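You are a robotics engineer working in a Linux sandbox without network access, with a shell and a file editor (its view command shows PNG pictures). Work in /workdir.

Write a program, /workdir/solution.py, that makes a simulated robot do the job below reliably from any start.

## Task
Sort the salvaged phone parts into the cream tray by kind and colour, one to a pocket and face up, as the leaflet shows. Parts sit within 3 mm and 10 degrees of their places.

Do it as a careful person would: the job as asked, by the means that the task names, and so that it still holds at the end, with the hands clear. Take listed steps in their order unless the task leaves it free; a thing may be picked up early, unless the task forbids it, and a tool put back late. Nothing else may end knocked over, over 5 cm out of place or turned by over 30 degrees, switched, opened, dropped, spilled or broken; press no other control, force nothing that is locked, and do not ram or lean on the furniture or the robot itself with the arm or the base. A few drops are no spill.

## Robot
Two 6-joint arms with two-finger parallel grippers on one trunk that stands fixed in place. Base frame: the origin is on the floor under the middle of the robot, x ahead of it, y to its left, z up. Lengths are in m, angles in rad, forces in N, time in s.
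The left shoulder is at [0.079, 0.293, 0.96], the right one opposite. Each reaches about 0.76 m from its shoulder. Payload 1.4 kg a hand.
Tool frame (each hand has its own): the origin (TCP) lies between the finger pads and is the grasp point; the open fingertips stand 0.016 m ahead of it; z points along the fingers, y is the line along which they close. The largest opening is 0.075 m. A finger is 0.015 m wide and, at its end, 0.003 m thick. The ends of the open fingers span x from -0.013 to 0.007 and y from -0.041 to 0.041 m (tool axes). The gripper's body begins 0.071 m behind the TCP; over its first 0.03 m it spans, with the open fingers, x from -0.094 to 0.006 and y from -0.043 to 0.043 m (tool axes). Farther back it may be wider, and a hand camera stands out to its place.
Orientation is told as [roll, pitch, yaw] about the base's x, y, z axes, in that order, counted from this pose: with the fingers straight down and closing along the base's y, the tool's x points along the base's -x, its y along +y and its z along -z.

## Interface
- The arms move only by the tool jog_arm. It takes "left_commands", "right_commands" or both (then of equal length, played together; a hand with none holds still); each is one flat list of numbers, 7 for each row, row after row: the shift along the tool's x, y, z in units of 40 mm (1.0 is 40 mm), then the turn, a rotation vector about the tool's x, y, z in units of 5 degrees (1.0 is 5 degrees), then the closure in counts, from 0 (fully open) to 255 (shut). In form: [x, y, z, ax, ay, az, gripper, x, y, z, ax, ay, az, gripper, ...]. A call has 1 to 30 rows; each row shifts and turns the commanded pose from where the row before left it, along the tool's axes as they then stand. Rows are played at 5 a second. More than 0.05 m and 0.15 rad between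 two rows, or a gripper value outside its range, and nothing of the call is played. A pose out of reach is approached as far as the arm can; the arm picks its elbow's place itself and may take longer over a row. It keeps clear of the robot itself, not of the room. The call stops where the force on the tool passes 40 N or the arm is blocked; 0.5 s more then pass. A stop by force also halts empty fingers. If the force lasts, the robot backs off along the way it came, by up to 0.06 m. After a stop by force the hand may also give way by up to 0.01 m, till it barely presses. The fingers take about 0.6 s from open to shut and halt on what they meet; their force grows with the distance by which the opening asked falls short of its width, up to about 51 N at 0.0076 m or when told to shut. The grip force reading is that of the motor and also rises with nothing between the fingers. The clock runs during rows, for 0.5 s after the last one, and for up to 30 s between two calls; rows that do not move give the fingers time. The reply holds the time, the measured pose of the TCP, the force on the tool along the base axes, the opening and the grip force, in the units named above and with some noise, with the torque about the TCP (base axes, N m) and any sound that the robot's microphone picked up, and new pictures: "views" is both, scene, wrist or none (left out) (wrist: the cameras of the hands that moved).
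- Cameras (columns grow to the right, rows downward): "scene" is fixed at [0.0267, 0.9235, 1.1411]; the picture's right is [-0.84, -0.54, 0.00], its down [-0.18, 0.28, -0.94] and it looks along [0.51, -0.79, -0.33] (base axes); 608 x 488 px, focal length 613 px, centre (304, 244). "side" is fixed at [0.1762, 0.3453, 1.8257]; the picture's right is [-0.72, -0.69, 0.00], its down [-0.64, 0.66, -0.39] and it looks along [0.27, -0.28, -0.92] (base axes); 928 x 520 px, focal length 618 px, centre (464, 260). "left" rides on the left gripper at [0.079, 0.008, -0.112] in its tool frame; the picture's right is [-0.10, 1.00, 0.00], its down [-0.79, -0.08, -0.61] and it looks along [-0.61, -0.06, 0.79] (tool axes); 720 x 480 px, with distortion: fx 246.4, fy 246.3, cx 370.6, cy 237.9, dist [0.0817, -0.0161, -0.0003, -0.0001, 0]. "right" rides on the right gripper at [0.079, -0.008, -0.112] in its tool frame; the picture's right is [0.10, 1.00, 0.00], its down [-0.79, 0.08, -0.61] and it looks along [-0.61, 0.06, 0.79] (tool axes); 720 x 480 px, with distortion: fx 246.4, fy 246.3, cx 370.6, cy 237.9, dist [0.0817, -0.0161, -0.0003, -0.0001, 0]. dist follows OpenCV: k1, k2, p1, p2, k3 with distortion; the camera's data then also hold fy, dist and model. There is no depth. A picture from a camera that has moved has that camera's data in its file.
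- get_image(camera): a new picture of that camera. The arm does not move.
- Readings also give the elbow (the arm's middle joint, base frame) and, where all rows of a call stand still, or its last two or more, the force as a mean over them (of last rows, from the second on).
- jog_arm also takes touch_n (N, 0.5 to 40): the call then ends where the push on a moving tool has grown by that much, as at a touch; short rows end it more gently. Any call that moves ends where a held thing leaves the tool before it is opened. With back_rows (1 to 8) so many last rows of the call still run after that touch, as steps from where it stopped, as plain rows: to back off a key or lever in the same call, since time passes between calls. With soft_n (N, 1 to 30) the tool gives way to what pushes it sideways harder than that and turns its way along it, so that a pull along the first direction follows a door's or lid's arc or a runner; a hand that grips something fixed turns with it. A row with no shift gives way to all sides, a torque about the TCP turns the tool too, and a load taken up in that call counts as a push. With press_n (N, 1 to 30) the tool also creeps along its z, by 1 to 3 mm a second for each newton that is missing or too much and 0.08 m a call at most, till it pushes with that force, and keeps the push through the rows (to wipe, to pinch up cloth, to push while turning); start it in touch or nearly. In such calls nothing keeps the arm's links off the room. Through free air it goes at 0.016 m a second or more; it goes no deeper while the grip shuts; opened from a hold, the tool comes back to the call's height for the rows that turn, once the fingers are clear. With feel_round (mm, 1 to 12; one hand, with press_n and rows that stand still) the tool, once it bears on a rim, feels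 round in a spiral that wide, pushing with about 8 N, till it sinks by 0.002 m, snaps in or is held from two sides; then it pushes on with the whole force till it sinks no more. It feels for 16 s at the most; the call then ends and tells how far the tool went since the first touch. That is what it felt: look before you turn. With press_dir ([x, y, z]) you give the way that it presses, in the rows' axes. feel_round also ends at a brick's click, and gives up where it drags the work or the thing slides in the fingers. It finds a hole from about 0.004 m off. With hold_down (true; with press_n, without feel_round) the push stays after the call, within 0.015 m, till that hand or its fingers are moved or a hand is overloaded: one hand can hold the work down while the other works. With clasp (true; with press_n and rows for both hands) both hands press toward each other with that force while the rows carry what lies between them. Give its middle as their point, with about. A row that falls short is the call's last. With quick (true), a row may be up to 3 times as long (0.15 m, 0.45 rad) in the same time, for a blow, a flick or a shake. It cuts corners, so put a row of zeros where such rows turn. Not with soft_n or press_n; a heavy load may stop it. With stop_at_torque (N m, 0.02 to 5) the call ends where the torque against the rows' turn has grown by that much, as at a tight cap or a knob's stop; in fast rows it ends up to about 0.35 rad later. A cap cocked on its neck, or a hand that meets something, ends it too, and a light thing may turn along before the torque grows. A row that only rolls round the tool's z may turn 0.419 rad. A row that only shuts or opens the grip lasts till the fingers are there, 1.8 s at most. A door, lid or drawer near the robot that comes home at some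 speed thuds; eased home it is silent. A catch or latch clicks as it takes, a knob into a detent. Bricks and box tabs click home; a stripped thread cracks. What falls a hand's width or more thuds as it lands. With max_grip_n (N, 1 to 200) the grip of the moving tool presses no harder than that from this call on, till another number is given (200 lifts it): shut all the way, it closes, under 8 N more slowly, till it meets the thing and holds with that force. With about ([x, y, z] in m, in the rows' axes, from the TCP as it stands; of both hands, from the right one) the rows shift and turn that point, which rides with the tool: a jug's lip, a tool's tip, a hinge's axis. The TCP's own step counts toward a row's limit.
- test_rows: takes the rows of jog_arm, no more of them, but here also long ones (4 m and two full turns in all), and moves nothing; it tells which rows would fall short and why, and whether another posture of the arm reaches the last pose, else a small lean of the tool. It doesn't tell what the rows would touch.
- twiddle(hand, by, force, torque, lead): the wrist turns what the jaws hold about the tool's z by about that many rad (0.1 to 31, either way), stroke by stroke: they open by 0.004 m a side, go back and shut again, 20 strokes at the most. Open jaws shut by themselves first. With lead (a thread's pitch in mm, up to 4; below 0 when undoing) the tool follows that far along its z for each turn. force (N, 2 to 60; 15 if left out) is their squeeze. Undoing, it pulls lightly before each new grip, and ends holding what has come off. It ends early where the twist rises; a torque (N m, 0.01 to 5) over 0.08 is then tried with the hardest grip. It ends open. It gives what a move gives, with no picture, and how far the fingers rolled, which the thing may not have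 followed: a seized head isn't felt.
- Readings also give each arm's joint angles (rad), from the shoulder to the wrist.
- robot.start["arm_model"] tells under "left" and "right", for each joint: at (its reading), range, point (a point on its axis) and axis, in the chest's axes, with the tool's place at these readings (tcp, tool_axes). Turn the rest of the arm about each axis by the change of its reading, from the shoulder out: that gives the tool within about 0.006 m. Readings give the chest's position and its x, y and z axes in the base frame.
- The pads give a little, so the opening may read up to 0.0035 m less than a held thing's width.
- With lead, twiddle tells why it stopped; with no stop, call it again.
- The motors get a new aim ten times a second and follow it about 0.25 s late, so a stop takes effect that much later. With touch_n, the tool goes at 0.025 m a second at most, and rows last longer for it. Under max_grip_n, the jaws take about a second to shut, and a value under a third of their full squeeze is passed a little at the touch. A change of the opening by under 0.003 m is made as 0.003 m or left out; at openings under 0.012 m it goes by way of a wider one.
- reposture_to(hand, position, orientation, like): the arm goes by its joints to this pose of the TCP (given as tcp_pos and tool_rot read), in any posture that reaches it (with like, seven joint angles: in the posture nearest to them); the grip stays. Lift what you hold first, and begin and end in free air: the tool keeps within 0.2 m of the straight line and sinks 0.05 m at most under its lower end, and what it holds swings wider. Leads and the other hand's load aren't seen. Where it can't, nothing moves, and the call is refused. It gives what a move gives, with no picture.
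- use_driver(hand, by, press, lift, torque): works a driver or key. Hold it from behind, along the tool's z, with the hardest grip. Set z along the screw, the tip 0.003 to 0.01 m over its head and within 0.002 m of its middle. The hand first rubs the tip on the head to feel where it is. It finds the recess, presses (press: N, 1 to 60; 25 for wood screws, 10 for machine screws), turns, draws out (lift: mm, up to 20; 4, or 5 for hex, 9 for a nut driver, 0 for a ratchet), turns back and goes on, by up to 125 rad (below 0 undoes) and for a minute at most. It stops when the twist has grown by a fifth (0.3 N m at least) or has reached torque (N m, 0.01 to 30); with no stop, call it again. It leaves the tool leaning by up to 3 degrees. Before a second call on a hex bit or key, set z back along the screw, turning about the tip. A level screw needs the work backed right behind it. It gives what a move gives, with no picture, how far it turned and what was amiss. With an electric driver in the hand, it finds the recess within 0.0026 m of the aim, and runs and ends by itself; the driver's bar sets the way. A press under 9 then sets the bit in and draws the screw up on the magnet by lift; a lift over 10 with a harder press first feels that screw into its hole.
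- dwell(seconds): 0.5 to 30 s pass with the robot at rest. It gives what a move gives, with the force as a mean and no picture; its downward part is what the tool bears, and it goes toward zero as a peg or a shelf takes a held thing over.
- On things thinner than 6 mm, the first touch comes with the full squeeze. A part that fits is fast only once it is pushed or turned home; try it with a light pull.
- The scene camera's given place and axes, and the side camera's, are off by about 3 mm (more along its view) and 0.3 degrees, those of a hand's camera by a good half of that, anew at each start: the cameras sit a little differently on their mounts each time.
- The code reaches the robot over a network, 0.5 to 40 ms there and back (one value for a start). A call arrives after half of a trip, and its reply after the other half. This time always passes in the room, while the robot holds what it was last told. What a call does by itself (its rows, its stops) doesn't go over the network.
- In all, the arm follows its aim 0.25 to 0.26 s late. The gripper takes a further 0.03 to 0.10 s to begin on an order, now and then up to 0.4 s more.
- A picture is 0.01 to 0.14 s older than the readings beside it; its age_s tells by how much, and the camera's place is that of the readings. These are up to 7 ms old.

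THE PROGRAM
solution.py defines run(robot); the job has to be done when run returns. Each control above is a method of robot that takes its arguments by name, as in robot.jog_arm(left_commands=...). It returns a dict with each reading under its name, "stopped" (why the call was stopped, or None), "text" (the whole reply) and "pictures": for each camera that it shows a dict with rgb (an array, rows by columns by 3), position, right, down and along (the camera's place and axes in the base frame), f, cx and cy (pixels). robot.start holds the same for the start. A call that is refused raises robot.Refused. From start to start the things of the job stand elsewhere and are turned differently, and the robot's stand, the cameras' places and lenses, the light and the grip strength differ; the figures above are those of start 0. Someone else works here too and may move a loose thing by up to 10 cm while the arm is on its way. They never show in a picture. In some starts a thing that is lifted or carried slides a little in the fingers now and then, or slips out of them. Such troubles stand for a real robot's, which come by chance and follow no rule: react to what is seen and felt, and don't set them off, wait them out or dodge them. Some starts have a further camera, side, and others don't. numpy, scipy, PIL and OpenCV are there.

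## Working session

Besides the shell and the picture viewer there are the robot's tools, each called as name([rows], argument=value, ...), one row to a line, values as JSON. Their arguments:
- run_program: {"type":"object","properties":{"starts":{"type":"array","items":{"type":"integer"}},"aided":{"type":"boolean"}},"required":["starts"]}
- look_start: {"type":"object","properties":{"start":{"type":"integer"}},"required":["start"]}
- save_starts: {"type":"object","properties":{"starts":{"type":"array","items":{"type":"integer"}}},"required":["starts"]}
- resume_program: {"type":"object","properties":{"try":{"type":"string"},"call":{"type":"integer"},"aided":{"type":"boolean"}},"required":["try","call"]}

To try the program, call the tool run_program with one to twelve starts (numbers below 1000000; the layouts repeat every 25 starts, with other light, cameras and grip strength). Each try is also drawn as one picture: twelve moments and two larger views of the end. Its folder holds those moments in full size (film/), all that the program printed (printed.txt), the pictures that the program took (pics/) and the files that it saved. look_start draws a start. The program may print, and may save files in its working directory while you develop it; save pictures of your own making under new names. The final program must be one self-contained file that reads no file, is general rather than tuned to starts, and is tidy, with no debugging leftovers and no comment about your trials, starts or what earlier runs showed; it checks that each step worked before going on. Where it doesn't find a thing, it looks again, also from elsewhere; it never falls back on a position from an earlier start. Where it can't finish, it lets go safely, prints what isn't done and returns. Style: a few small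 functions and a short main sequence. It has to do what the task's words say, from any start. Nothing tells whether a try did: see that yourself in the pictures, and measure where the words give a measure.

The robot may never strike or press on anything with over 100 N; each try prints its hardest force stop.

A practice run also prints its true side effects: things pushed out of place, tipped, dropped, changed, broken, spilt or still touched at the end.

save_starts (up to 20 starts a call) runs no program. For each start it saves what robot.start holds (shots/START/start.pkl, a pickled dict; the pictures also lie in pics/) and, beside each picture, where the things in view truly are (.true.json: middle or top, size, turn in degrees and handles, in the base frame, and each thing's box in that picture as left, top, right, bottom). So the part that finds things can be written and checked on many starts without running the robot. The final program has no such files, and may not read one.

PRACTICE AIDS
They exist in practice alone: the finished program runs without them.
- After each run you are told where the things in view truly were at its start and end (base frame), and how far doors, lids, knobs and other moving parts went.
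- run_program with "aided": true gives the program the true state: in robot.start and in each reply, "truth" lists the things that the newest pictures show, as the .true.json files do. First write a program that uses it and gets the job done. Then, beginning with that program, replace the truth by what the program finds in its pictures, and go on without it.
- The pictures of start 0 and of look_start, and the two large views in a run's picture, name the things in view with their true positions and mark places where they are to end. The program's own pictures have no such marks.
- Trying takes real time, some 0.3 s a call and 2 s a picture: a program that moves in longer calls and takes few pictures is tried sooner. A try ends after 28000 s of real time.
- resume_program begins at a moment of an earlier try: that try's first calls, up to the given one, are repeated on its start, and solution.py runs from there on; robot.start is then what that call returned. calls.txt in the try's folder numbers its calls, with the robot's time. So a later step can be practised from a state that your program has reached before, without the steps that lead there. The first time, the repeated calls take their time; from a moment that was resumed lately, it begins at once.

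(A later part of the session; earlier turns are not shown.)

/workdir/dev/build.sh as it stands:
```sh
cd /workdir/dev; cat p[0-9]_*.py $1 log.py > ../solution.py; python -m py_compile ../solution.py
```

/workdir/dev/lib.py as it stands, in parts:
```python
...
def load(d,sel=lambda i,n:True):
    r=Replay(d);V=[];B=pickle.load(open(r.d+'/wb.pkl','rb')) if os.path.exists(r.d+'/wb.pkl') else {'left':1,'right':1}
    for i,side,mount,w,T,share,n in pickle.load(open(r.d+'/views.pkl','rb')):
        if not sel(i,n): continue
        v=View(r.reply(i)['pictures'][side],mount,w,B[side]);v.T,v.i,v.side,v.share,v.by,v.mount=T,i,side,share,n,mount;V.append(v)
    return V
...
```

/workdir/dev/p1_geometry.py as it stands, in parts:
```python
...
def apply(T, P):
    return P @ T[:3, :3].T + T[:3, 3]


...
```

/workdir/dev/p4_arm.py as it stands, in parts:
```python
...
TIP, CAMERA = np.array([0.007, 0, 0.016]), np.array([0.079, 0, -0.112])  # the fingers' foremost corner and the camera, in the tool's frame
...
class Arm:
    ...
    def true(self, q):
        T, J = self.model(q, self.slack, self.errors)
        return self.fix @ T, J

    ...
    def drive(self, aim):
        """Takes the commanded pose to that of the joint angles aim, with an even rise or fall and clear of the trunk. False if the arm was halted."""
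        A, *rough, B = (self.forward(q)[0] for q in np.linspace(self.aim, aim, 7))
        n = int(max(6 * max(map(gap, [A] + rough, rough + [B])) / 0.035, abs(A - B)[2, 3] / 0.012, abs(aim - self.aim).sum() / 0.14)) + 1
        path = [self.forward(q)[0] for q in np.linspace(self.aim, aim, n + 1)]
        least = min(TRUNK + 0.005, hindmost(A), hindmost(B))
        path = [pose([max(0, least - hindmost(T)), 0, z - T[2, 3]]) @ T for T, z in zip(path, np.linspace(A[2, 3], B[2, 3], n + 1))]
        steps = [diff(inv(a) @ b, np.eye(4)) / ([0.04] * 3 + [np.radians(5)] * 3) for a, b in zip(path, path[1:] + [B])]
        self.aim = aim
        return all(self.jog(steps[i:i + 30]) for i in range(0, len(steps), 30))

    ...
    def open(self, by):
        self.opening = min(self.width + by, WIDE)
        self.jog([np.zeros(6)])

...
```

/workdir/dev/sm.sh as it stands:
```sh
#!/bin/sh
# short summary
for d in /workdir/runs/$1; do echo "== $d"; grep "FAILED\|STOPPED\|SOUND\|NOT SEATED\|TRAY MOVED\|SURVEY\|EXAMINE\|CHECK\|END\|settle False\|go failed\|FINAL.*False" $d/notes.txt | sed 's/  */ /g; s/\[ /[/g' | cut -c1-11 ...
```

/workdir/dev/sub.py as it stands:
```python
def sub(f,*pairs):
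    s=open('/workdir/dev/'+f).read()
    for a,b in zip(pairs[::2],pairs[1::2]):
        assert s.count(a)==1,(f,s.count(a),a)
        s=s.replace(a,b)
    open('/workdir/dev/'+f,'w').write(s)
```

run_program(starts=[119,123,127,151,114,129])

```text
start 119: the program ran to its end; ended at 1101 s after 685 calls; force stops 0; side effects: none; picture: runs/043_start119/film.png
truly, at the start (base frame, m): charge port board middle [0.508, -0.239, 0.732], turned 84.0 degrees; charge port board middle [0.572, -0.233, 0.732], turned -101.0 degrees; charge port board middle [0.488, 0.465, 0.732], turned 96.0 degrees; charge port board middle [0.55, 0.46, 0.732], turned 96.0 degrees; charge port board middle [0.484, 0.373, 0.732], turned -89.0 degrees; charge port board middle [0.365, 0.475, 0.732], turned -101.0 degrees; dual sim holder middle [0.436, -0.153, 0.731], turned -86.0 degrees; dual sim holder middle [0.503, -0.147, 0.731], turned 96.0 degrees; dual sim holder middle [0.446, -0.247, 0.731], turned 93.0 degrees; dual sim holder middle [0.307, 0.48, 0.731], turned -116.0 degrees; dual sim holder middle [0.565, -0.141, 0.731], turned -95.0 degrees; dual sim holder middle [0.54, 0.368, 0.731], turned 70.0 degrees; camera bezel middle [0.319, -0.165, 0.731], turned -102.0 degrees; camera module middle [0.598, 0.161, 0.724], turned -61.0 degrees; camera bezel middle [0.323, -0.257, 0.731], turned -72.0 degrees; camera module middle [0.322, -0.122, 0.727], turned -106.0 degrees
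truly, at the end (base frame, m): charge port board middle [0.477, 0.21, 0.729], turned -91.0 degrees; charge port board middle [0.516, 0.21, 0.729], turned -90.0 degrees; charge port board middle [0.477, 0.109, 0.729], turned -89.0 degrees; charge port board middle [0.517, 0.11, 0.729], turned -90.0 degrees; charge port board middle [0.516, 0.01, 0.729], turned -91.0 degrees; charge port board middle [0.476, 0.01, 0.729], turned -91.0 degrees; dual sim holder middle [0.421, 0.045, 0.728], turned -90.0 degrees; dual sim holder middle [0.422, -0.014, 0.728], turned -89.0 degrees; dual sim holder middle [0.388, 0.045, 0.728], turned -90.0 degrees; dual sim holder middle [0.388, -0.014, 0.728], turned -91.0 degrees; dual sim holder middle [0.352, 0.045, 0.728], turned -90.0 degrees; dual sim holder middle [0.352, -0.014, 0.728], turned -90.0 degrees; camera bezel middle [0.362, 0.153, 0.728], turned -89.0 degrees; camera module middle [0.412, 0.208, 0.731], turned -90.0 degrees; camera bezel middle [0.36, 0.107, 0.728], turned 1.0 degrees; camera module middle [0.36, 0.207, 0.731], turned -91.0 degrees
Trouble with a yellow holder: it is in its pocket after all.
All parts are in their pockets.

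start 123: the program ran to its end; ended at 1246 s after 762 calls; force stops 1, the hardest at 40 N; side effects: none; picture: runs/043_start123/film.png
truly, at the start (base frame, m): charge port board middle [0.513, -0.299, 0.732], turned 68.0 degrees; charge port board middle [0.577, -0.31, 0.732], turned -117.0 degrees; charge port board middle [0.489, 0.469, 0.732], turned 106.0 degrees; charge port board middle [0.551, 0.475, 0.732], turned 106.0 degrees; charge port board middle [0.502, 0.378, 0.732], turned -79.0 degrees; charge port board middle [0.366, 0.457, 0.732], turned -91.0 degrees; dual sim holder middle [0.468, -0.197, 0.731], turned -102.0 degrees; dual sim holder middle [0.534, -0.209, 0.731], turned 81.0 degrees; dual sim holder middle [0.452, -0.289, 0.731], turned 77.0 degrees; dual sim holder middle [0.308, 0.452, 0.731], turned -105.0 degrees; dual sim holder middle [0.596, -0.219, 0.731], turned -111.0 degrees; dual sim holder middle [0.557, 0.383, 0.731], turned 80.0 degrees; camera bezel middle [0.351, -0.177, 0.731], turned -118.0 degrees; camera module middle [0.576, 0.409, 0.727], turned -12.0 degrees; camera bezel middle [0.331, -0.266, 0.731], turned -88.0 degrees; camera module middle [0.613, -0.249, 0.727], turned -2.0 degrees
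truly, at the end (base frame, m): charge port board middle [0.516, 0.21, 0.729], turned -91.0 degrees; charge port board middle [0.477, 0.21, 0.729], turned -90.0 degrees; charge port board middle [0.517, 0.11, 0.729], turned -91.0 degrees; charge port board middle [0.477, 0.11, 0.729], turned -90.0 degrees; charge port board middle [0.517, 0.01, 0.729], turned -89.0 degrees; charge port board middle [0.477, 0.01, 0.729], turned -90.0 degrees; dual sim holder middle [0.422, 0.045, 0.728], turned -93.0 degrees; dual sim holder middle [0.423, -0.015, 0.728], turned -90.0 degrees; dual sim holder middle [0.387, 0.045, 0.728], turned -90.0 degrees; dual sim holder middle [0.387, -0.014, 0.728], turned -90.0 degrees; dual sim holder middle [0.352, 0.045, 0.728], turned -89.0 degrees; dual sim holder middle [0.351, -0.015, 0.728], turned -90.0 degrees; camera bezel middle [0.413, 0.107, 0.728], turned -84.0 degrees; camera module middle [0.412, 0.207, 0.731], turned -89.0 degrees; camera bezel middle [0.362, 0.107, 0.728], turned 1.0 degrees; camera module middle [0.362, 0.207, 0.731], turned 2.0 degrees
Trouble with a red holder: it is not there.
Trouble with a bezel: the fingers missed it.
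Trouble with a module: it is in its pocket after all.
Trouble with a module: the fingers missed it.
All parts are in their pockets.

start 127: the program ran to its end; ended at 1565 s after 867 calls; force stops 0; side effects: none; picture: runs/043_start127/film.png
truly, at the start (base frame, m): charge port board middle [0.53, -0.329, 0.732], turned 84.0 degrees; charge port board middle [0.595, -0.323, 0.732], turned -101.0 degrees; charge port board middle [0.532, 0.406, 0.732], turned 99.0 degrees; charge port board middle [0.595, 0.404, 0.732], turned 100.0 degrees; charge port board middle [0.534, 0.314, 0.732], turned -85.0 degrees; charge port board middle [0.409, 0.408, 0.732], turned -97.0 degrees; dual sim holder middle [0.459, -0.243, 0.731], turned -87.0 degrees; dual sim holder middle [0.526, -0.237, 0.731], turned 96.0 degrees; dual sim holder middle [0.469, -0.336, 0.731], turned 93.0 degrees; dual sim holder middle [0.351, 0.409, 0.731], turned -112.0 degrees; dual sim holder middle [0.588, -0.231, 0.731], turned -95.0 degrees; dual sim holder middle [0.59, 0.312, 0.731], turned 74.0 degrees; camera bezel middle [0.342, -0.254, 0.731], turned -103.0 degrees; camera module middle [0.458, 0.478, 0.724], turned 172.0 degrees; camera bezel middle [0.345, -0.346, 0.731], turned -73.0 degrees; camera module middle [0.388, -0.396, 0.726], turned 177.0 degrees
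truly, at the end (base frame, m): charge port board middle [0.528, 0.16, 0.729], turned -91.0 degrees; charge port board middle [0.566, 0.159, 0.729], turned -88.0 degrees; charge port board middle [0.528, 0.059, 0.729], turned -91.0 degrees; charge port board middle [0.567, 0.06, 0.729], turned -90.0 degrees; charge port board middle [0.566, -0.04, 0.729], turned -91.0 degrees; charge port board middle [0.527, -0.041, 0.729], turned -90.0 degrees; dual sim holder middle [0.472, -0.004, 0.728], turned -90.0 degrees; dual sim holder middle [0.472, -0.065, 0.728], turned -88.0 degrees; dual sim holder middle [0.437, -0.005, 0.728], turned -89.0 degrees; dual sim holder middle [0.438, -0.063, 0.728], turned -90.0 degrees; dual sim holder middle [0.402, -0.006, 0.728], turned -88.0 degrees; dual sim holder middle [0.402, -0.064, 0.728], turned -88.0 degrees; camera bezel middle [0.411, 0.103, 0.728], turned 91.0 degrees; camera module middle [0.411, 0.194, 0.731], turned 180.0 degrees; camera bezel middle [0.411, 0.056, 0.728], turned 0.0 degrees; camera module middle [0.41, 0.157, 0.731], turned 0.0 degrees
Trouble with a black board: it did not get there.
Trouble with a black board: it did not get there.
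Trouble with a black board: the fingers missed it.
All parts are in their pockets.

start 151: the program ran to its end; ended at 1453 s after 854 calls; force stops 1, the hardest at 40 N; side effects: none; picture: runs/043_start151/film.png
truly, at the start (base frame, m): charge port board middle [0.571, -0.363, 0.732], turned 66.0 degrees; charge port board middle [0.635, -0.377, 0.732], turned -119.0 degrees; charge port board middle [0.545, 0.338, 0.732], turned 100.0 degrees; charge port board middle [0.607, 0.338, 0.732], turned 101.0 degrees; charge port board middle [0.549, 0.246, 0.732], turned -84.0 degrees; charge port board middle [0.422, 0.338, 0.732], turned -96.0 degrees; dual sim holder middle [0.53, -0.259, 0.731], turned -104.0 degrees; dual sim holder middle [0.596, -0.274, 0.731], turned 78.0 degrees; dual sim holder middle [0.511, -0.351, 0.731], turned 75.0 degrees; dual sim holder middle [0.363, 0.338, 0.731], turned -111.0 degrees; dual sim holder middle [0.657, -0.287, 0.731], turned -113.0 degrees; dual sim holder middle [0.605, 0.246, 0.731], turned 75.0 degrees; camera bezel middle [0.415, -0.234, 0.731], turned -121.0 degrees; camera module middle [0.387, 0.188, 0.726], turned -65.0 degrees; camera bezel middle [0.39, -0.323, 0.731], turned -90.0 degrees; camera module middle [0.477, -0.365, 0.727], turned 30.0 degrees
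truly, at the end (base frame, m): charge port board middle [0.617, 0.11, 0.729], turned -92.0 degrees; charge port board middle [0.576, 0.11, 0.729], turned -89.0 degrees; charge port board middle [0.576, 0.01, 0.729], turned -89.0 degrees; charge port board middle [0.617, 0.01, 0.729], turned -91.0 degrees; charge port board middle [0.616, -0.09, 0.729], turned -90.0 degrees; charge port board middle [0.576, -0.09, 0.729], turned -90.0 degrees; dual sim holder middle [0.522, -0.055, 0.728], turned -91.0 degrees; dual sim holder middle [0.521, -0.115, 0.728], turned -91.0 degrees; dual sim holder middle [0.488, -0.055, 0.728], turned -90.0 degrees; dual sim holder middle [0.486, -0.113, 0.728], turned -90.0 degrees; dual sim holder middle [0.452, -0.055, 0.728], turned -87.0 degrees; dual sim holder middle [0.452, -0.114, 0.728], turned -90.0 degrees; camera bezel middle [0.461, 0.053, 0.728], turned -90.0 degrees; camera module middle [0.511, 0.144, 0.731], turned -90.0 degrees; camera bezel middle [0.46, 0.006, 0.728], turned -91.0 degrees; camera module middle [0.46, 0.107, 0.731], turned 91.0 degrees
Trouble with a red holder: it did not get there.
Trouble with a yellow holder: it is not there.
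Trouble with a module: the hand did not settle.
Trouble with a module: the hand did not settle.
All parts are in their pockets.

start 114: the program ran to its end; ended at 1525 s after 910 calls; force stops 0; side effects: none; picture: runs/043_start114/film.png
truly, at the start (base frame, m): charge port board middle [0.519, -0.326, 0.732], turned 77.0 degrees; charge port board middle [0.583, -0.329, 0.732], turned -108.0 degrees; charge port board middle [0.571, 0.369, 0.732], turned 102.0 degrees; charge port board middle [0.634, 0.371, 0.732], turned 103.0 degrees; charge port board middle [0.579, 0.278, 0.732], turned -82.0 degrees; charge port board middle [0.449, 0.365, 0.732], turned -94.0 degrees; dual sim holder middle [0.459, -0.232, 0.731], turned -93.0 degrees; dual sim holder middle [0.526, -0.234, 0.731], turned 89.0 degrees; dual sim holder middle [0.457, -0.329, 0.736], turned 85.0 degrees; dual sim holder middle [0.39, 0.363, 0.731], turned -109.0 degrees; dual sim holder middle [0.589, -0.236, 0.731], turned -102.0 degrees; dual sim holder middle [0.635, 0.279, 0.731], turned 77.0 degrees; camera bezel middle [0.341, -0.229, 0.731], turned -110.0 degrees; camera module middle [0.354, 0.321, 0.727], turned 96.0 degrees; camera bezel middle [0.333, -0.321, 0.731], turned -80.0 degrees; camera module middle [0.448, -0.342, 0.731], turned -13.0 degrees
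truly, at the end (base frame, m): charge port board middle [0.566, 0.109, 0.729], turned -92.0 degrees; charge port board middle [0.527, 0.111, 0.729], turned -90.0 degrees; charge port board middle [0.566, 0.01, 0.729], turned -89.0 degrees; charge port board middle [0.526, 0.009, 0.729], turned -90.0 degrees; charge port board middle [0.565, -0.09, 0.729], turned -89.0 degrees; charge port board middle [0.526, -0.09, 0.729], turned -90.0 degrees; dual sim holder middle [0.472, -0.055, 0.728], turned -89.0 degrees; dual sim holder middle [0.471, -0.115, 0.728], turned -91.0 degrees; dual sim holder middle [0.437, -0.055, 0.728], turned -89.0 degrees; dual sim holder middle [0.436, -0.114, 0.728], turned -88.0 degrees; dual sim holder middle [0.403, -0.054, 0.728], turned -90.0 degrees; dual sim holder middle [0.401, -0.114, 0.728], turned -91.0 degrees; camera bezel middle [0.41, 0.054, 0.728], turned 1.0 degrees; camera module middle [0.462, 0.107, 0.731], turned 89.0 degrees; camera bezel middle [0.41, 0.007, 0.728], turned 0.0 degrees; camera module middle [0.411, 0.107, 0.731], turned 91.0 degrees
Trouble with a yellow holder: the fingers missed it.
Trouble with a module: the hand did not settle.
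All parts are in their pockets.

start 129: the program ran to its end; ended at 1269 s after 745 calls; force stops 1, the hardest at 40 N; side effects: none; picture: runs/043_start129/film.png
truly, at the start (base frame, m): charge port board middle [0.492, -0.302, 0.732], turned 78.0 degrees; charge port board middle [0.557, -0.303, 0.732], turned -107.0 degrees; charge port board middle [0.545, 0.417, 0.732], turned 102.0 degrees; charge port board middle [0.608, 0.419, 0.732], turned 103.0 degrees; charge port board middle [0.553, 0.326, 0.732], turned -82.0 degrees; charge port board middle [0.422, 0.412, 0.732], turned -94.0 degrees; dual sim holder middle [0.43, -0.21, 0.731], turned -92.0 degrees; dual sim holder middle [0.497, -0.21, 0.731], turned 91.0 degrees; dual sim holder middle [0.43, -0.303, 0.731], turned 87.0 degrees; dual sim holder middle [0.364, 0.41, 0.731], turned -109.0 degrees; dual sim holder middle [0.56, -0.21, 0.731], turned -101.0 degrees; dual sim holder middle [0.609, 0.327, 0.731], turned 77.0 degrees; camera bezel middle [0.312, -0.21, 0.731], turned -108.0 degrees; camera module middle [0.259, 0.433, 0.724], turned 19.0 degrees; camera bezel middle [0.307, -0.301, 0.731], turned -78.0 degrees; camera module middle [0.715, -0.222, 0.724], turned 130.0 degrees
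truly, at the end (base frame, m): charge port board middle [0.447, 0.166, 0.729], turned -112.0 degrees; charge port board middle [0.482, 0.153, 0.729], turned -111.0 degrees; charge port board middle [0.447, 0.06, 0.729], turned -111.0 degrees; charge port board middle [0.412, 0.072, 0.729], turned -114.0 degrees; charge port board middle [0.412, -0.035, 0.729], turned -111.0 degrees; charge port board middle [0.376, -0.02, 0.729], turned -111.0 degrees; dual sim holder middle [0.316, -0.024, 0.728], turned -110.0 degrees; dual sim holder middle [0.335, 0.032, 0.728], turned -111.0 degrees; dual sim holder middle [0.304, 0.043, 0.728], turned -111.0 degrees; dual sim holder middle [0.283, -0.012, 0.728], turned -111.0 degrees; dual sim holder middle [0.27, 0.057, 0.728], turned -110.0 degrees; dual sim holder middle [0.249, 0.001, 0.728], turned -111.0 degrees; camera bezel middle [0.318, 0.153, 0.728], turned -19.0 degrees; camera module middle [0.349, 0.24, 0.731], turned 69.0 degrees; camera bezel middle [0.302, 0.11, 0.728], turned -19.0 degrees; camera module middle [0.336, 0.205, 0.731], turned 159.0 degrees
Trouble with a black board: the hand did not settle.
Trouble with a red holder: it is in its pocket after all.
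Trouble with a module: the hand did not settle.
Trouble with a module: its place has been taken.
All parts are in their pockets.
```

```bash
cd /workdir/dev; ./sm.sh '043*' 30
```

```text
== /workdir/runs/043_start114
3 SURVEY left
29 SURVEY right
279 LIES black board [2.8 -0.1 1.4 2.5 -123.1 -14.1] NOT SEATED
399 FAILED the fingers missed it
401 EXAMINE [-24.6 -338. 0. ]
724 settle False 16 [0.9 1.1 1.7 -7.2 -5.8 -2. ]
725 FAILED the hand did not settle
732 EXAMINE [-156.2 -12.1 -7. ]
759 CHECK
777 EXAMINE [-17.4 135.5 0. ]
784 FINAL module module [-0.9 0.2 -0.3 -9.6 11.9 -43.5] 0.41 False
823 CHECK
841 EXAMINE [-17.4 135.5 0. ]
848 FINAL module module [-3.2 0.8 1.6 1.5 254.7 17.9] 0.61 False
891 CHECK
910 END 1041 s
== /workdir/runs/043_start119
3 SURVEY left
29 SURVEY right
395 LIES yellow holder [-0.2 -0.2 1.4 -2.9 -12.3 -13.2] NOT SEATED
397 FAILED it is in its pocket after all
670 CHECK
685 END 786 s
== /workdir/runs/043_start123
3 SURVEY left
29 SURVEY right
115 STOPPED stopped in row 2 (left hand): the force on the tool passed its limit at 40 N (the readings are fro
115 go failed False [-2.8 1. 1.9 3.8 8.1 11.6]
313 FAILED it is not there
313 EXAMINE [-155.9 -11.7 -6.4]
500 LIES bezel [4.5 -0.9 1.6 -4.4 -94.3 -51.2] NOT SEATED
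542 LIES bezel [4.8 0.8 1.6 -75.8 -64.7 1658.8] NOT SEATED
561 FAILED the fingers missed it
563 EXAMINE [-12. 3.3 0. ]
642 LIES module [-2.4 0.7 1.7 9.9 265.8 -33.9] NOT SEATED
644 FAILED it is in its pocket after all
696 FAILED the fingers missed it
698 EXAMINE [181.1 -361.3 0. ]
744 CHECK
762 END 890 s
== /workdir/runs/043_start127
3 SURVEY left
29 SURVEY right
209 STOPPED stopped in row 18 (left hand): the held thing left the tool; the commanded pose is now the measure
209 go failed False [33.3 140. 4. 0.5 15.1 35.7]
209 FAILED it did not get there
216 EXAMINE [-153.2 -46.3 -7. ]
223 SURVEY right
246 SURVEY left
278 STOPPED stopped in row 24 (left hand): the held thing left the tool; the commanded pose is now the measure
278 go failed False [95.1 4.4 1.8 76.8 27.8 460.9]
278 FAILED it did not get there
280 EXAMINE [-59.6 -8.2 0. ]
311 FAILED the fingers missed it
313 EXAMINE [-160.4 -10.6 0. ]
335 settle False 1 [0. 0.1 33.5 0. -0. 0.1]
336 EXAMINE [-154.2 -82.9 -7. ]
778 CHECK
791 EXAMINE [-42.5 -124.4 0. ]
797 EXAMINE [-68.5 43.1 0. ]
805 FINAL bezel bezel [0.5 -2.5 1.1 -112.6 7.2 37.7] 0.73 False
846 CHECK
859 EXAMINE [-42.5 -124.4 0. ]
867 END 1236 s
== /workdir/runs/043_start129
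3 SURVEY left
29 SURVEY right
244 settle False 16 [2.7 -1.9 -1.7 32.9 30.3 4.6]
245 FAILED the hand did not settle
255 EXAMINE [-151.9 -47.6 -7. ]
347 LIES red holder [-1.1 0.3 1.6 -10.1 -5.7 -11.6] NOT SEATED
352 FAILED it is in its pocket after all
585 LIES bezel [0.2 -3.5 1.4 -87.8 87.7 1540.8] NOT SEATED
656 STOPPED stopped in row 2 (left hand): the force on the tool passed its limit at 40 N (the readings are fro
656 settle False 1 [-1.1 -1. -0.6 -10.9 19.9 5.4]
656 FAILED the hand did not settle
656 EXAMINE [-221.7 374.9 -7. ]
699 TRAY MOVED [-112. 29.4 0. 0. 0. -361.2]
699 FAILED its place has been taken
706 EXAMINE [-34.7 -185.6 -7. ]
731 CHECK
745 END 886 s
== /workdir/runs/043_start151
3 SURVEY left
29 SURVEY right
338 STOPPED stopped in row 26 (right hand): the held thing left the tool; the commanded pose is now the measur
338 go failed False [1.9 -0.7 0.9 -0.3 -4.9 -3.3]
338 FAILED it did not get there
340 EXAMINE [-7.6 -125. 0. ]
398 FAILED it is not there
398 EXAMINE [-154.9 -10.9 -6.7]
643 settle False 16 [-1.5 0.6 0.6 -4.1 27.6 -24.2]
644 FAILED the hand did not settle
651 EXAMINE [-156.8 29.7 -7. ]
679 STOPPED stopped in row 2 (left hand): the force on the tool passed its limit at 40 N (the readings are fro
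679 settle False 1 [-4.6 -0.5 -0.9 -3.6 30.5 4. ]
679 FAILED the hand did not settle
679 EXAMINE [-123.2 285.9 -4. ]
765 CHECK
787 EXAMINE [-68.5 97.3 0. ]
794 FINAL module module [1.1 3.1 1.4 244. -11.5 -60.9] 0.8 False
831 CHECK
854 END 1015 s
```

```bash
cd /workdir/dev; cat q20.py q29.py; for a in "123 100 120" "129 640 660" "151 668 682"; do set -- $a; grep -v "   seen" ../runs/043_start$1/notes.txt | sed 's/  */ /g; s/\[ /[/g' | awk -v a=$2 -v b=$3 '$1>=a && $1<=b' | cut -c1-150; echo; done; python q20.py 043_start123 108 117;python q20.py 043_start129 650 657;python q20.py 043_start151 672 680
```

```text
import pickle,sys,numpy as np
np.set_printoptions(precision=1,suppress=True,linewidth=200)
start,log=pickle.load(open('../runs/'+sys.argv[1]+'/log.pkl','rb'))
for i in range(int(sys.argv[2]),int(sys.argv[3])):
    n,k,o=log[i]
    s='left' if 'left_commands' in k or k.get('camera')=='left' else 'right'
    if n=='get_image': print(i,n);continue
    print(i,s,len(k[s+'_commands'])//7,np.array(o[s+'_tcp_pos'])*1e3,np.array(o[s+'_tool_rot'])*57.3,'F',o[s+'_wrist_force'],'w',o[s+'_grip_width'],o[s+'_finger_force'],o['t'],o['stopped'])
import pickle,sys,numpy as np
start,log=pickle.load(open('../runs/'+sys.argv[1]+'/log.pkl','rb'))
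for i in map(int,sys.argv[2:]):
    n,k,o=log[i];print(i,o['text'].replace('\n',' | ')[:900]);print()
100 settle True 1 [-1.1 -2.2 -1.7 -24. 0. -3.7]
101 settle True 1 [-0.3 -0.3 0. -16.9 -2.9 -2.7]
104 obs 0.89 [-0.7 0.8 -1.5]
104 locate board None share 0.83 moved [0.1 -0.1 0.1 35.6] z -6.9 tilt 0.4 | loc 0.89 [-0.7 0.8 -1.5] view 103
104 LIES blue board [-0.2 -0.3 0.1 6.4 -4. 51.7] False
104 PLAN blue board [-155.2 94.7 -6.9 1.8 -8.2 1622.5] 0.67 ('left', 0, 0, 0, 0) to [47.8 100.3 0. ] s 1.2
108 locate board blue share 0.88 moved [-0.2 -0.3 0.3 9.9] z -6.6 tilt 0.2 | loc 0.88 [-1.7 0.3 -0.1] view 107
110 settle True 2 [2.9 -1.1 2.3 -4.6 -18.1 1.3]
111 locate board blue share 0.9 moved [0.3 0.4 -0. -2.9] z -7.0 tilt 0.4 | loc 0.85 [0.1 0.8 -1.1] view 110
114 settle True 3 [-1.6 0.5 -0.8 0.3 0.7 17. ]
115 STOPPED stopped in row 2 (left hand): the force on the tool passed its limit at 40 N (the readings are from after the stop); the commanded pose is
115 go failed False [-2.8 1. 1.9 3.8 8.1 11.6]
116 shut 43.4 tip [-157. 84.1 -7.1]

641 obs 0.62 [-0.6 -0.3 -0. ]
641 in hand [0. -0.1 -0.2 0.2 -6.9 -0.8] 0.55 wide [2.1 -3.5 -1.1] 0.6 view 640
643 settle True 2 [-1.1 -0.2 -0.2 1.8 18. -0.7]
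644 obs 0.6 [-0.5 -0.5 0.1]
647 settle True 3 [-0.2 -0.3 -0.6 5. 16.7 -11.5]
648 obs 0.58 [-0.1 -0.5 0.4]
648 RELEASE module [0.1 -0.4 3.7 -6.7 -12. 1559.2] tip z 5.5
651 obs 0.6 [-0.3 0.1 0.2]
651 locate module black share 0.64 moved [0.9 0.5 0. -30.2] z 0.0 tilt 0.2 | loc 0.6 [-0.3 0.1 0.2] view 650
651 LIES module [1. 0.1 0. -2.5 -1.7 1529.1] seated
651 PLAN module [-221.1 374.7 -6.8 -1.5 6. 323.6] 0.95 ('left', 0, 1, 0, 0) to [-68.5 135.5 0. ] s 2.3
653 locate module black share 0.84 moved [-0.2 0.7 0.1 4.3] z -6.7 tilt 0.3 | loc None view 652
654 settle True 1 [-1.1 -2.6 -1.8 -15.4 16.3 -2.7]
655 locate module black share 0.69 moved [-0.4 -0.5 0.3 -15.5] z -6.7 tilt 0.5 | loc None view 654
656 STOPPED stopped in row 2 (left hand): the force on the tool passed its limit at 40 N (the readings are from after the stop); the commanded pose is
656 settle False 1 [-1.1 -1. -0.6 -10.9 19.9 5.4]
656 FAILED the hand did not settle
656 EXAMINE [-221.7 374.9 -7. ]

668 settle True 1 [1.5 0.1 0.3 18.2 -18. 1. ]
669 obs 0.79 [-0.3 -1. 1.1]
670 settle True 1 [-0.3 -0.2 0. 16.7 -10.5 -19.4]
671 obs 0.73 [-0.3 -0.9 0.7]
671 RELEASE module [-0.3 -0.2 2.7 -29.2 -11.4 -21.3] tip z 5.4
674 obs 0.74 [-0.6 -0.6 0.1]
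674 locate module black share 0.46 moved [-0.7 -0.6 -0.1 -58.4] z -0.1 tilt 0.1 | loc 0.74 [-0.6 -0.6 0.1] view 673
674 LIES module [-1.1 -0.7 -0.1 1.9 1.6 -79.9] seated
674 PLAN module [-123.6 286.2 -3.6 4.8 0.2 100.5] 0.78 ('left', 16, 0, 3, 0) to [-17.4 97.3 0. ] s 5.0
676 locate module black share 0.77 moved [-0.1 0. -0.3 -3.9] z -3.8 tilt 0.5 | loc 0.74 [-0.5 0.1 1.2] view 675
677 settle True 1 [-2.6 -0. -1.8 -2.1 18. 1.1]
678 locate module black share 0.71 moved [0.5 -0.4 0. -19.3] z -4.0 tilt 0.2 | loc 0.74 [0.3 0. 1.8] view 677
679 STOPPED stopped in row 2 (left hand): the force on the tool passed its limit at 40 N (the readings are from after the stop); the commanded pose is
679 settle False 1 [-4.6 -0.5 -0.9 -3.6 30.5 4. ]
679 FAILED the hand did not settle
679 EXAMINE [-123.2 285.9 -4. ]

108 left 4 [271.1 192.7 746.8] [-0.6  2.4 92.5] F [0.1, 0.9, 2.2] w 0.0541 0.1 244.0 None
109 left 2 [277.9 191.5 751.2] [-2.3  3.1 92.8] F [1.7, -0.8, -2.1] w 0.0541 0.0 245.0 None
110 get_image
111 left 3 [271.5 193.8 739.6] [-0.6  2.5 92.9] F [-0.8, -1.2, 4.2] w 0.0541 0.0 246.3 None
112 left 2 [276.9 191.9 745.5] [-2.2  3.  92.8] F [1.0, -0.9, -2.5] w 0.0541 0.1 247.3 None
113 left 2 [273.1 192.2 741.4] [-1.1  2.8 93.6] F [0.3, 0.4, 0.8] w 0.0541 0.0 248.2 None
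114 left 2 [272.1 192.9 739. ] [-0.7  2.6 93.4] F [-0.8, -0.7, 1.2] w 0.0541 0.0 249.2 stopped in row 2 (left hand): the force on the tool passed its limit at 40 N (the readings are from after the stop); the commanded pose is now the measured one
115 left 1 [272.4 192.9 739. ] [-0.7  2.6 93.4] F [-0.5, -1.1, -0.2] w 0.0434 8.2 250.5 None
116 left 5 [276.6 191.6 781.4] [-1.7  2.8 93.2] F [3.9, -0.5, -3.0] w 0.0434 7.7 252.1 None
650 get_image
651 left 25 [262.2 430.7 771.6] [ -0.5   1.  106.3] F [2.5, 0.8, -2.1] w 0.0244 0.2 1082.2 None
652 get_image
653 left 4 [259.1 428.6 745.8] [  1.2   1.9 106.9] F [-0.5, -0.6, 1.1] w 0.0244 0.0 1083.7 None
654 get_image
655 left 2 [258.9 429.3 737.4] [  1.3   1.6 106.4] F [0.3, 0.3, -0.5] w 0.0244 0.1 1085.7 stopped in row 2 (left hand): the force on the tool passed its limit at 40 N (the readings are from after the stop); the commanded pose is now the measured one
656 left 5 [261.4 431.  774.6] [  0.6   1.2 106.3] F [0.1, -0.8, -1.8] w 0.0244 0.0 1087.3 None
672 left 5 [509.2 146.6 775.3] [  0.3 -14.8 -89.2] F [-0.7, 0.4, -1.8] w 0.0205 0.0 1128.4 None
673 get_image
674 left 30 [406.9 295.1 775.6] [ -0.4 -16.6   8. ] F [3.1, 0.5, -2.9] w 0.0244 0.1 1139.0 None
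675 get_image
676 left 4 [405.8 295.4 749.4] [ -0.1 -15.7   7.9] F [-2.0, -0.9, 1.1] w 0.0244 0.1 1140.5 None
677 get_image
678 left 2 [403.9 293.9 739.6] [ -0.1 -15.1   6.7] F [-1.0, 0.7, -0.2] w 0.0244 0.0 1141.8 stopped in row 2 (left hand): the force on the tool passed its limit at 40 N (the readings are from after the stop); the commanded pose is now the measured one
679 left 5 [405.4 293.3 774.2] [ -0.2 -15.5   6.6] F [2.6, 1.0, -3.8] w 0.0244 0.1 1143.3 None
```

```bash
cd /workdir/runs; for r in 03[2-9] 04[0-3]; do :; done; for p in 033 034 035 036 037 038 039 040 041 042 043; do n=$(ls -d ${p}_* 2>/dev/null | wc -l); m=$(cat ${p}_*/notes.txt 2>/dev/null | grep -c "force on the tool"); echo $p runs $n stops $m; done; grep -B3 "force on the tool" 03[3-9]_*/notes.txt 040_*/notes.txt | sed 's/  */ /g' | cut -c1-170 | head -50; cd ../dev; python q29.py 043_start129 655
```

```text
033 runs 2 stops 0
034 runs 6 stops 0
035 runs 8 stops 1
036 runs 4 stops 0
037 runs 8 stops 0
038 runs 2 stops 0
039 runs 2 stops 0
040 runs 4 stops 0
041 runs 12 stops 0
042 runs 12 stops 0
043 runs 6 stops 3
035_start94/notes.txt-243 refind False share 0.2 7.5 s view 242
035_start94/notes.txt-243 locate board blue share 0.87 moved [ 0.2 -0. 0.4 -3. ] z -6.6 tilt 0.5 | loc 0.2 [-2.3 -0.3 -2.3] view 242
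035_start94/notes.txt-247 settle True 4 [ 1.1 0. 0.9 1.8 19.9 1.4]
035_start94/notes.txt:248 STOPPED stopped in row 3 (left hand): the force on the tool passed its limit at 40 N (the readings are from after the stop); the commanded pose 
655 t: 1085.7 | left_tcp_pos: [0.2589, 0.4293, 0.7374] | left_tool_rot: [0.023, 0.028, 1.857] | left_wrist_force: [0.3, 0.3, -0.5] | left_moment: [0.04, -0.04, 0.06] | left_grip_width: 0.0244 | left_finger_force: 0.1 | left_joint angles: [-0.754, 0.464, 0.0, 2.407, 0.304, 1.557, 1.103] | left_elbow: [0.161, 0.394, 1.196] | right_tcp_pos: [0.3103, -0.4544, 0.8798] | right_tool_rot: [-0.037, -0.031, -0.003] | right_wrist_force: [-0.3, 0.3, -0.3] | right_moment: [0.0, -0.04, 0.01] | right_grip_width: 0.0384 | right_finger_force: 0.1 | right_joint angles: [-0.475, 0.26, 0.0, 1.934, 0.904, 1.59, -0.471] | right_elbow: [0.138, -0.34, 1.215] | left joints allow a turn about the tool's z of: [1.396, -0.698] | chest position: [0.0002, 0.0, 0.9601] | chest axes: [[1.0, 0.0, 0.0], [0.0, 1.0, 0.0], [0.0, 0.0, 1.0]] | stops so far: 1, the hardest at 40 N | stopped in row 2 (left hand): the force on the t
```

```bash
cd /workdir/dev; diff bak/v15/p4_arm.py p4_arm.py; diff ../runs/042_start129/solution.py ../runs/043_start129/solution.py | grep -c '^[<>]'; cat > r5.py <<'E'
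import pickle,sys,glob,numpy as np,re
np.set_printoptions(precision=1,suppress=True,linewidth=200)
for p in sys.argv[1:]:
    F=[];Z=[]
    for d in sorted(glob.glob('../runs/'+p)):
        start,log=pickle.load(open(d+'/log.pkl','rb'))
        for i,(n,k,o) in enumerate(log):
            if n=='jog_arm' and 'max_grip_n' in k:
                s='left' if 'left_commands' in k else 'right'
                j=i-1
                if log[j][0]=='jog_arm': F.append(log[j][2][s+'_wrist_force'][2])
        Z+=[float(l.split()[-1].strip('[]') or l.split()[-2]) for l in open(d+'/notes.txt') if ' shut ' in l]
    F=np.array(F);print(p,len(F),np.percentile(F,[5,25,50,75,90,95,99,100]),np.percentile(Z,[5,25,50,75,95]))
E
python r5.py '037*' '040*' '041*' '042*' '043*'; for r in 042 043; do grep "PLAN" ../runs/${r}_start129/notes.txt | sed 's/  */ /g' | cut -c1-130 | head -8; done
```

```text
14a15
> DRIFT = np.diag((np.minimum(ERROR_SIGMA, 0.015) / 3) ** 2)  # how much these may have changed when a picture disagrees with them
210c211
<     def learn(self, view, seen, H):
---
>     def learn(self, view, seen, H, drift=0):
212c213
<         noise, errors = inv(H + np.eye(6)) + MODEL_NOISE, self.errors
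---
>         noise, errors, doubt = inv(H + np.eye(6)) + MODEL_NOISE, self.errors, self.doubt + drift
216,217c217,218
<             surprise, weight = diff(seen, F) + J @ (errors - self.errors), inv(J @ self.doubt @ J.T + noise)
<             gain = self.doubt @ J.T @ weight
---
>             surprise, weight = diff(seen, F) + J @ (errors - self.errors), inv(J @ doubt @ J.T + noise)
>             gain = doubt @ J.T @ weight
223c224
<         self.errors, self.doubt = errors, self.doubt - gain @ J @ self.doubt
---
>         self.errors, self.doubt = errors, doubt - gain @ J @ doubt
38
037* 261 [-2.5 -1.1  0.9  2.4  4.7  6.1  7.3  8.1] [-7.3 -5.6 -0.8  0.9  4.7]
040* 45 [-2.5 -0.3  1.2  1.7  2.1  2.7  7.5 11.1] [-6.1 -3.9  0.2  3.3 28.9]
041* 401 [-2.5 -0.5  1.5  3.   5.7  6.7  9.1 14.7] [-7.3 -5.6 -0.8  1.2  6.6]
042* 386 [-2.8 -1.1  1.3  2.6  5.2  5.7  7.2  8.4] [-7.3 -6.  -0.9  1.   3.7]
043* 203 [-2.3 -0.3  1.6  3.6  6.   7.   8.1 10.8] [-7.2 -5.8 -1.2  0.8  4. ]
51 PLAN blue board [ 76.7 -363.4 3. 1.9 -1.9 -303. ] 0.53 ('right', 22, 0, 0, 0) to [-155. -10. 0.] s 9.0
68 PLAN blue board [-153.6 -9.4 -7. 8.5 1.2 15.5] 0.67 ('left', 22, 0, 0, 0) to [ 86.9 100.3 0. ] s 2.1
89 PLAN blue board [ 12.8 -362.6 3.3 -4.1 -1. 2934.5] 0.42 ('right', 16, 2, 2, 0) to [ -155. -10. -1570.8] s 7.8
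105 PLAN blue board [ -153.5 -9.8 -6.5 1.5 0.7 -1554.9] 0.66 ('left', 16, 0, 0, 0) to [ 47.8 100.3 0. ] s 2.2
125 PLAN green board [ 65.9 358.5 3.2 16.4 -2.5 -2921.9] 0.5 ('left', 16, 2, 2, 0) to [-155. -10. 785.4] s 9.5
142 PLAN green board [-156.3 -6.6 -6.6 3.3 4. 780.8] 0.53 ('left', 27, 0, 0, 0) to [86.9 0. 0. ] s 2.0
162 PLAN green board [ 128.2 360.9 3.2 16.6 -2.6 -2909.1] 0.44 ('left', 27, 2, 2, 0) to [ -155. -10. -2356.2] s 6.7
177 PLAN green board [ -155.8 -8.9 -6.7 2.9 2.5 -2346.8] 0.61 ('left', 22, 0, 0, 0) to [47.8 0. 0. ] s 0.8
51 PLAN blue board [ 77.7 -363.5 3.1 2.8 -1. -296.6] 0.45 ('right', 22, 0, 0, 0) to [-155. -10. 0.] s 7.0
66 PLAN blue board [-153.5 -9.2 -7. 7. 2.7 23.1] 0.67 ('left', 22, 0, 0, 0) to [ 86.9 100.3 0. ] s 0.5
95 PLAN blue board [ 12.7 -362.6 3.3 -5.4 6.6 2931.5] 0.42 ('right', 16, 2, 2, 0) to [ -155. -10. -1570.8] s 3.0
113 PLAN blue board [ -154.8 -10.3 -6.6 2.6 6.4 -1568.1] 0.67 ('left', 16, 0, 0, 0) to [ 47.8 100.3 0. ] s 1.0
132 PLAN green board [ 65.6 358.4 3.2 11.3 -3.4 -2912.6] 0.48 ('left', 16, 2, 2, 0) to [-155. -10. 785.4] s 3.5
146 PLAN green board [-156.4 -8.3 -6.6 -2.7 7.1 763.2] 0.52 ('left', 27, 0, 0, 0) to [86.9 0. 0. ] s 0.7
170 PLAN green board [ 128.6 360.8 3.4 18. -0.4 -2911.9] 0.44 ('left', 27, 2, 2, 0) to [ -155. -10. -2356.2] s 2.8
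187 PLAN green board [ -153.7 -10.5 -6.8 5.9 -0.7 -2349.6] 0.62 ('left', 22, 0, 0, 0) to [47.8 0. 0. ] s 1.0
```

```bash
cd /workdir/dev; cat > r6.py <<'E'
import pickle,sys,numpy as np
np.set_printoptions(precision=1,suppress=True,linewidth=200)
for d,a,b in (('043_start123',108,115),('043_start129',653,656),('043_start151',676,679),('035_start94',243,248)):
    start,log=pickle.load(open('../runs/'+d+'/log.pkl','rb'));print(d)
    for i in range(a,b):
        n,k,o=log[i]
        if n!='jog_arm': continue
        R=np.array(k['left_commands']).reshape(-1,7);print(i,len(R),'cmd',R[:,:3].sum(0)*40,R[:,3:6].sum(0)*5,'pos',np.array(o['left_tcp_pos'])*1e3,'q',np.array(o['left_joint angles'])*1e3,o['t'],o['stopped'])
E
python r6.py
```

```text
043_start123
108 4 cmd [-3.8  4.3 34.8] [-2.2 -1.8 -0.2] pos [271.1 192.7 746.8] q [ 265.  314.    0. 2609.  195. 1532. 1880.] 244.0 None
109 2 cmd [ 3.3 -8.9 -8.9] [ 2.6  1.2 -0.3] pos [277.9 191.5 751.2] q [ 264.  291.    0. 2613.  182. 1532. 1885.] 245.0 None
111 3 cmd [-3.9  8.8 14.4] [-2.2 -0.6  0.1] pos [271.5 193.8 739.6] q [ 260.  347.    0. 2616.  155. 1532. 1883.] 246.3 None
112 2 cmd [ 2.4 -8.3 -8.2] [2.2 0.7 0.1] pos [276.9 191.9 745.5] q [ 262.  319.    0. 2616.  154. 1532. 1883.] 247.3 None
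113 2 cmd [-1.9 10.6  7.6] [-2.5 -0.9 -0.9] pos [273.1 192.2 741.4] q [ 265.  339.    0. 2618.  152. 1531. 1899.] 248.2 None
114 2 cmd [ 0.1 -5.9  4.4] [0.5 0.3 1.2] pos [272.1 192.9 739. ] q [ 262.  351.    0. 2616.  150. 1531. 1894.] 249.2 stopped in row 2 (left hand): the force on the tool passed its limit at 40 N (the readings are from after the stop); the commanded pose is now the measured one
043_start129
653 4 cmd [-1.6  4.9 31.3] [-2.6  0.8 -0.5] pos [259.1 428.6 745.8] q [-756.  429.    0. 2407.  340. 1550. 1110.] 1083.7 None
655 2 cmd [-0.4  0.4  9.6] [-0.2 -0.6  2. ] pos [258.9 429.3 737.4] q [-754.  464.    0. 2407.  304. 1557. 1103.] 1085.7 stopped in row 2 (left hand): the force on the tool passed its limit at 40 N (the readings are from after the stop); the commanded pose is now the measured one
043_start151
676 4 cmd [13.2 -0.  30.7] [-0.5  2.3  0.9] pos [405.8 295.4 749.4] q [  14.  555.    0. 2119.  195. 1611.  147.] 1140.5 None
678 2 cmd [ 2.8 -2.5 10. ] [ 1.2 -0.   1.7] pos [403.9 293.9 739.6] q [  17.  586.    0. 2119.  175. 1602.  129.] 1141.8 stopped in row 2 (left hand): the force on the tool passed its limit at 40 N (the readings are from after the stop); the commanded pose is now the measured one
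035_start94
243 3 cmd [ 1.6  6.8 14.1] [-2.1 -0.1  0.3] pos [275.7 299.2 738.6] q [-117.  333.    0. 2597.  206. 1676. 1484.] 518.2 None
244 2 cmd [-1.7 -6.9 -7.9] [ 1.8 -0.3 -1. ] pos [281.  299.8 743.8] q [-119.  307.    0. 2595.  209. 1674. 1485.] 519.1 None
245 2 cmd [-0.1  7.2  7.8] [-1.6  0.3  1.2] pos [277.9 300.  739.4] q [-120.  330.    0. 2597.  201. 1676. 1480.] 520.0 None
246 2 cmd [-0.6 -7.1 -7.4] [ 1.9 -0.2 -0.4] pos [281.  300.1 742.4] q [-120.  312.    0. 2597.  202. 1674. 1482.] 521.0 None
247 3 cmd [ 2.6 11.7 12.2] [-0.9  0.7  0.3] pos [278.7 299.9 738. ] q [-124.  325.    0. 2620.  155. 1669. 1477.] 522.1 stopped in row 3 (left hand): the force on the tool passed its limit at 40 N (the readings are from after the stop); the commanded pose is now the measured one
```

```bash
cd /workdir/dev; cat > e6.py <<'E'
from sub import sub
sub('p4_arm.py',
'''        n = int(max(6 * max(map(gap, [A] + rough, rough + [B])) / 0.035, abs(A - B)[2, 3] / 0.012, abs(aim - self.aim).sum() / 0.14)) + 1
''','''        landing = B[2, 3] < A[2, 3] and apply(self.true(aim)[0], TIP)[2] < 0.002
        pace = 0.0025 if landing else 0.012
        n = int(max(6 * max(map(gap, [A] + rough, rough + [B])) / 0.035, abs(A - B)[2, 3] / pace, abs(aim - self.aim).sum() / 0.14)) + 1
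''',
'''with an even rise or fall and clear of the trunk.''','''clear of the trunk and slowly onto the ground.''')
E
python e6.py; cat > r7.py <<'E'
import sys,glob,numpy as np,re
np.set_printoptions(precision=2,suppress=True,linewidth=200)
for p in sys.argv[1:]:
    L=[l for d in glob.glob('../runs/'+p) for l in open(d+'/notes.txt')]
    S=[(l.split()[2]=='True',int(l.split()[3])) for l in L if ' settle ' in l and 'FAILED' not in l]
    n=np.array([s[1] for s in S]);R=len(glob.glob('../runs/'+p))
    lies=[l for l in L if 'LIES' in l and 'seated' in l.lower()]
    print(p,R,'settles',len(S),'mean',n.mean().round(2),'>=8:',(n>=8).mean().round(3),'fail',sum(not s[0] for s in S),'| missed',sum('fingers missed' in l for l in L),'not seated',sum('NOT' in l for l in lies),'/',len(lies),'calls',np.mean([int(l.split()[0]) for l in L if ' END ' in l]).round(),'stops',sum('force on' in l for l in L))
E
python r7.py '041*' '042*' '043*'; sh build.sh
```

```text
041* 12 settles 1520 mean 1.99 >=8: 0.012 fail 6 | missed 7 not seated 10 / 252 calls 769.0 stops 0
042* 12 settles 1546 mean 1.94 >=8: 0.011 fail 2 | missed 2 not seated 16 / 257 calls 777.0 stops 0
043* 6 settles 786 mean 2.03 >=8: 0.014 fail 6 | missed 4 not seated 7 / 127 calls 804.0 stops 3
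```

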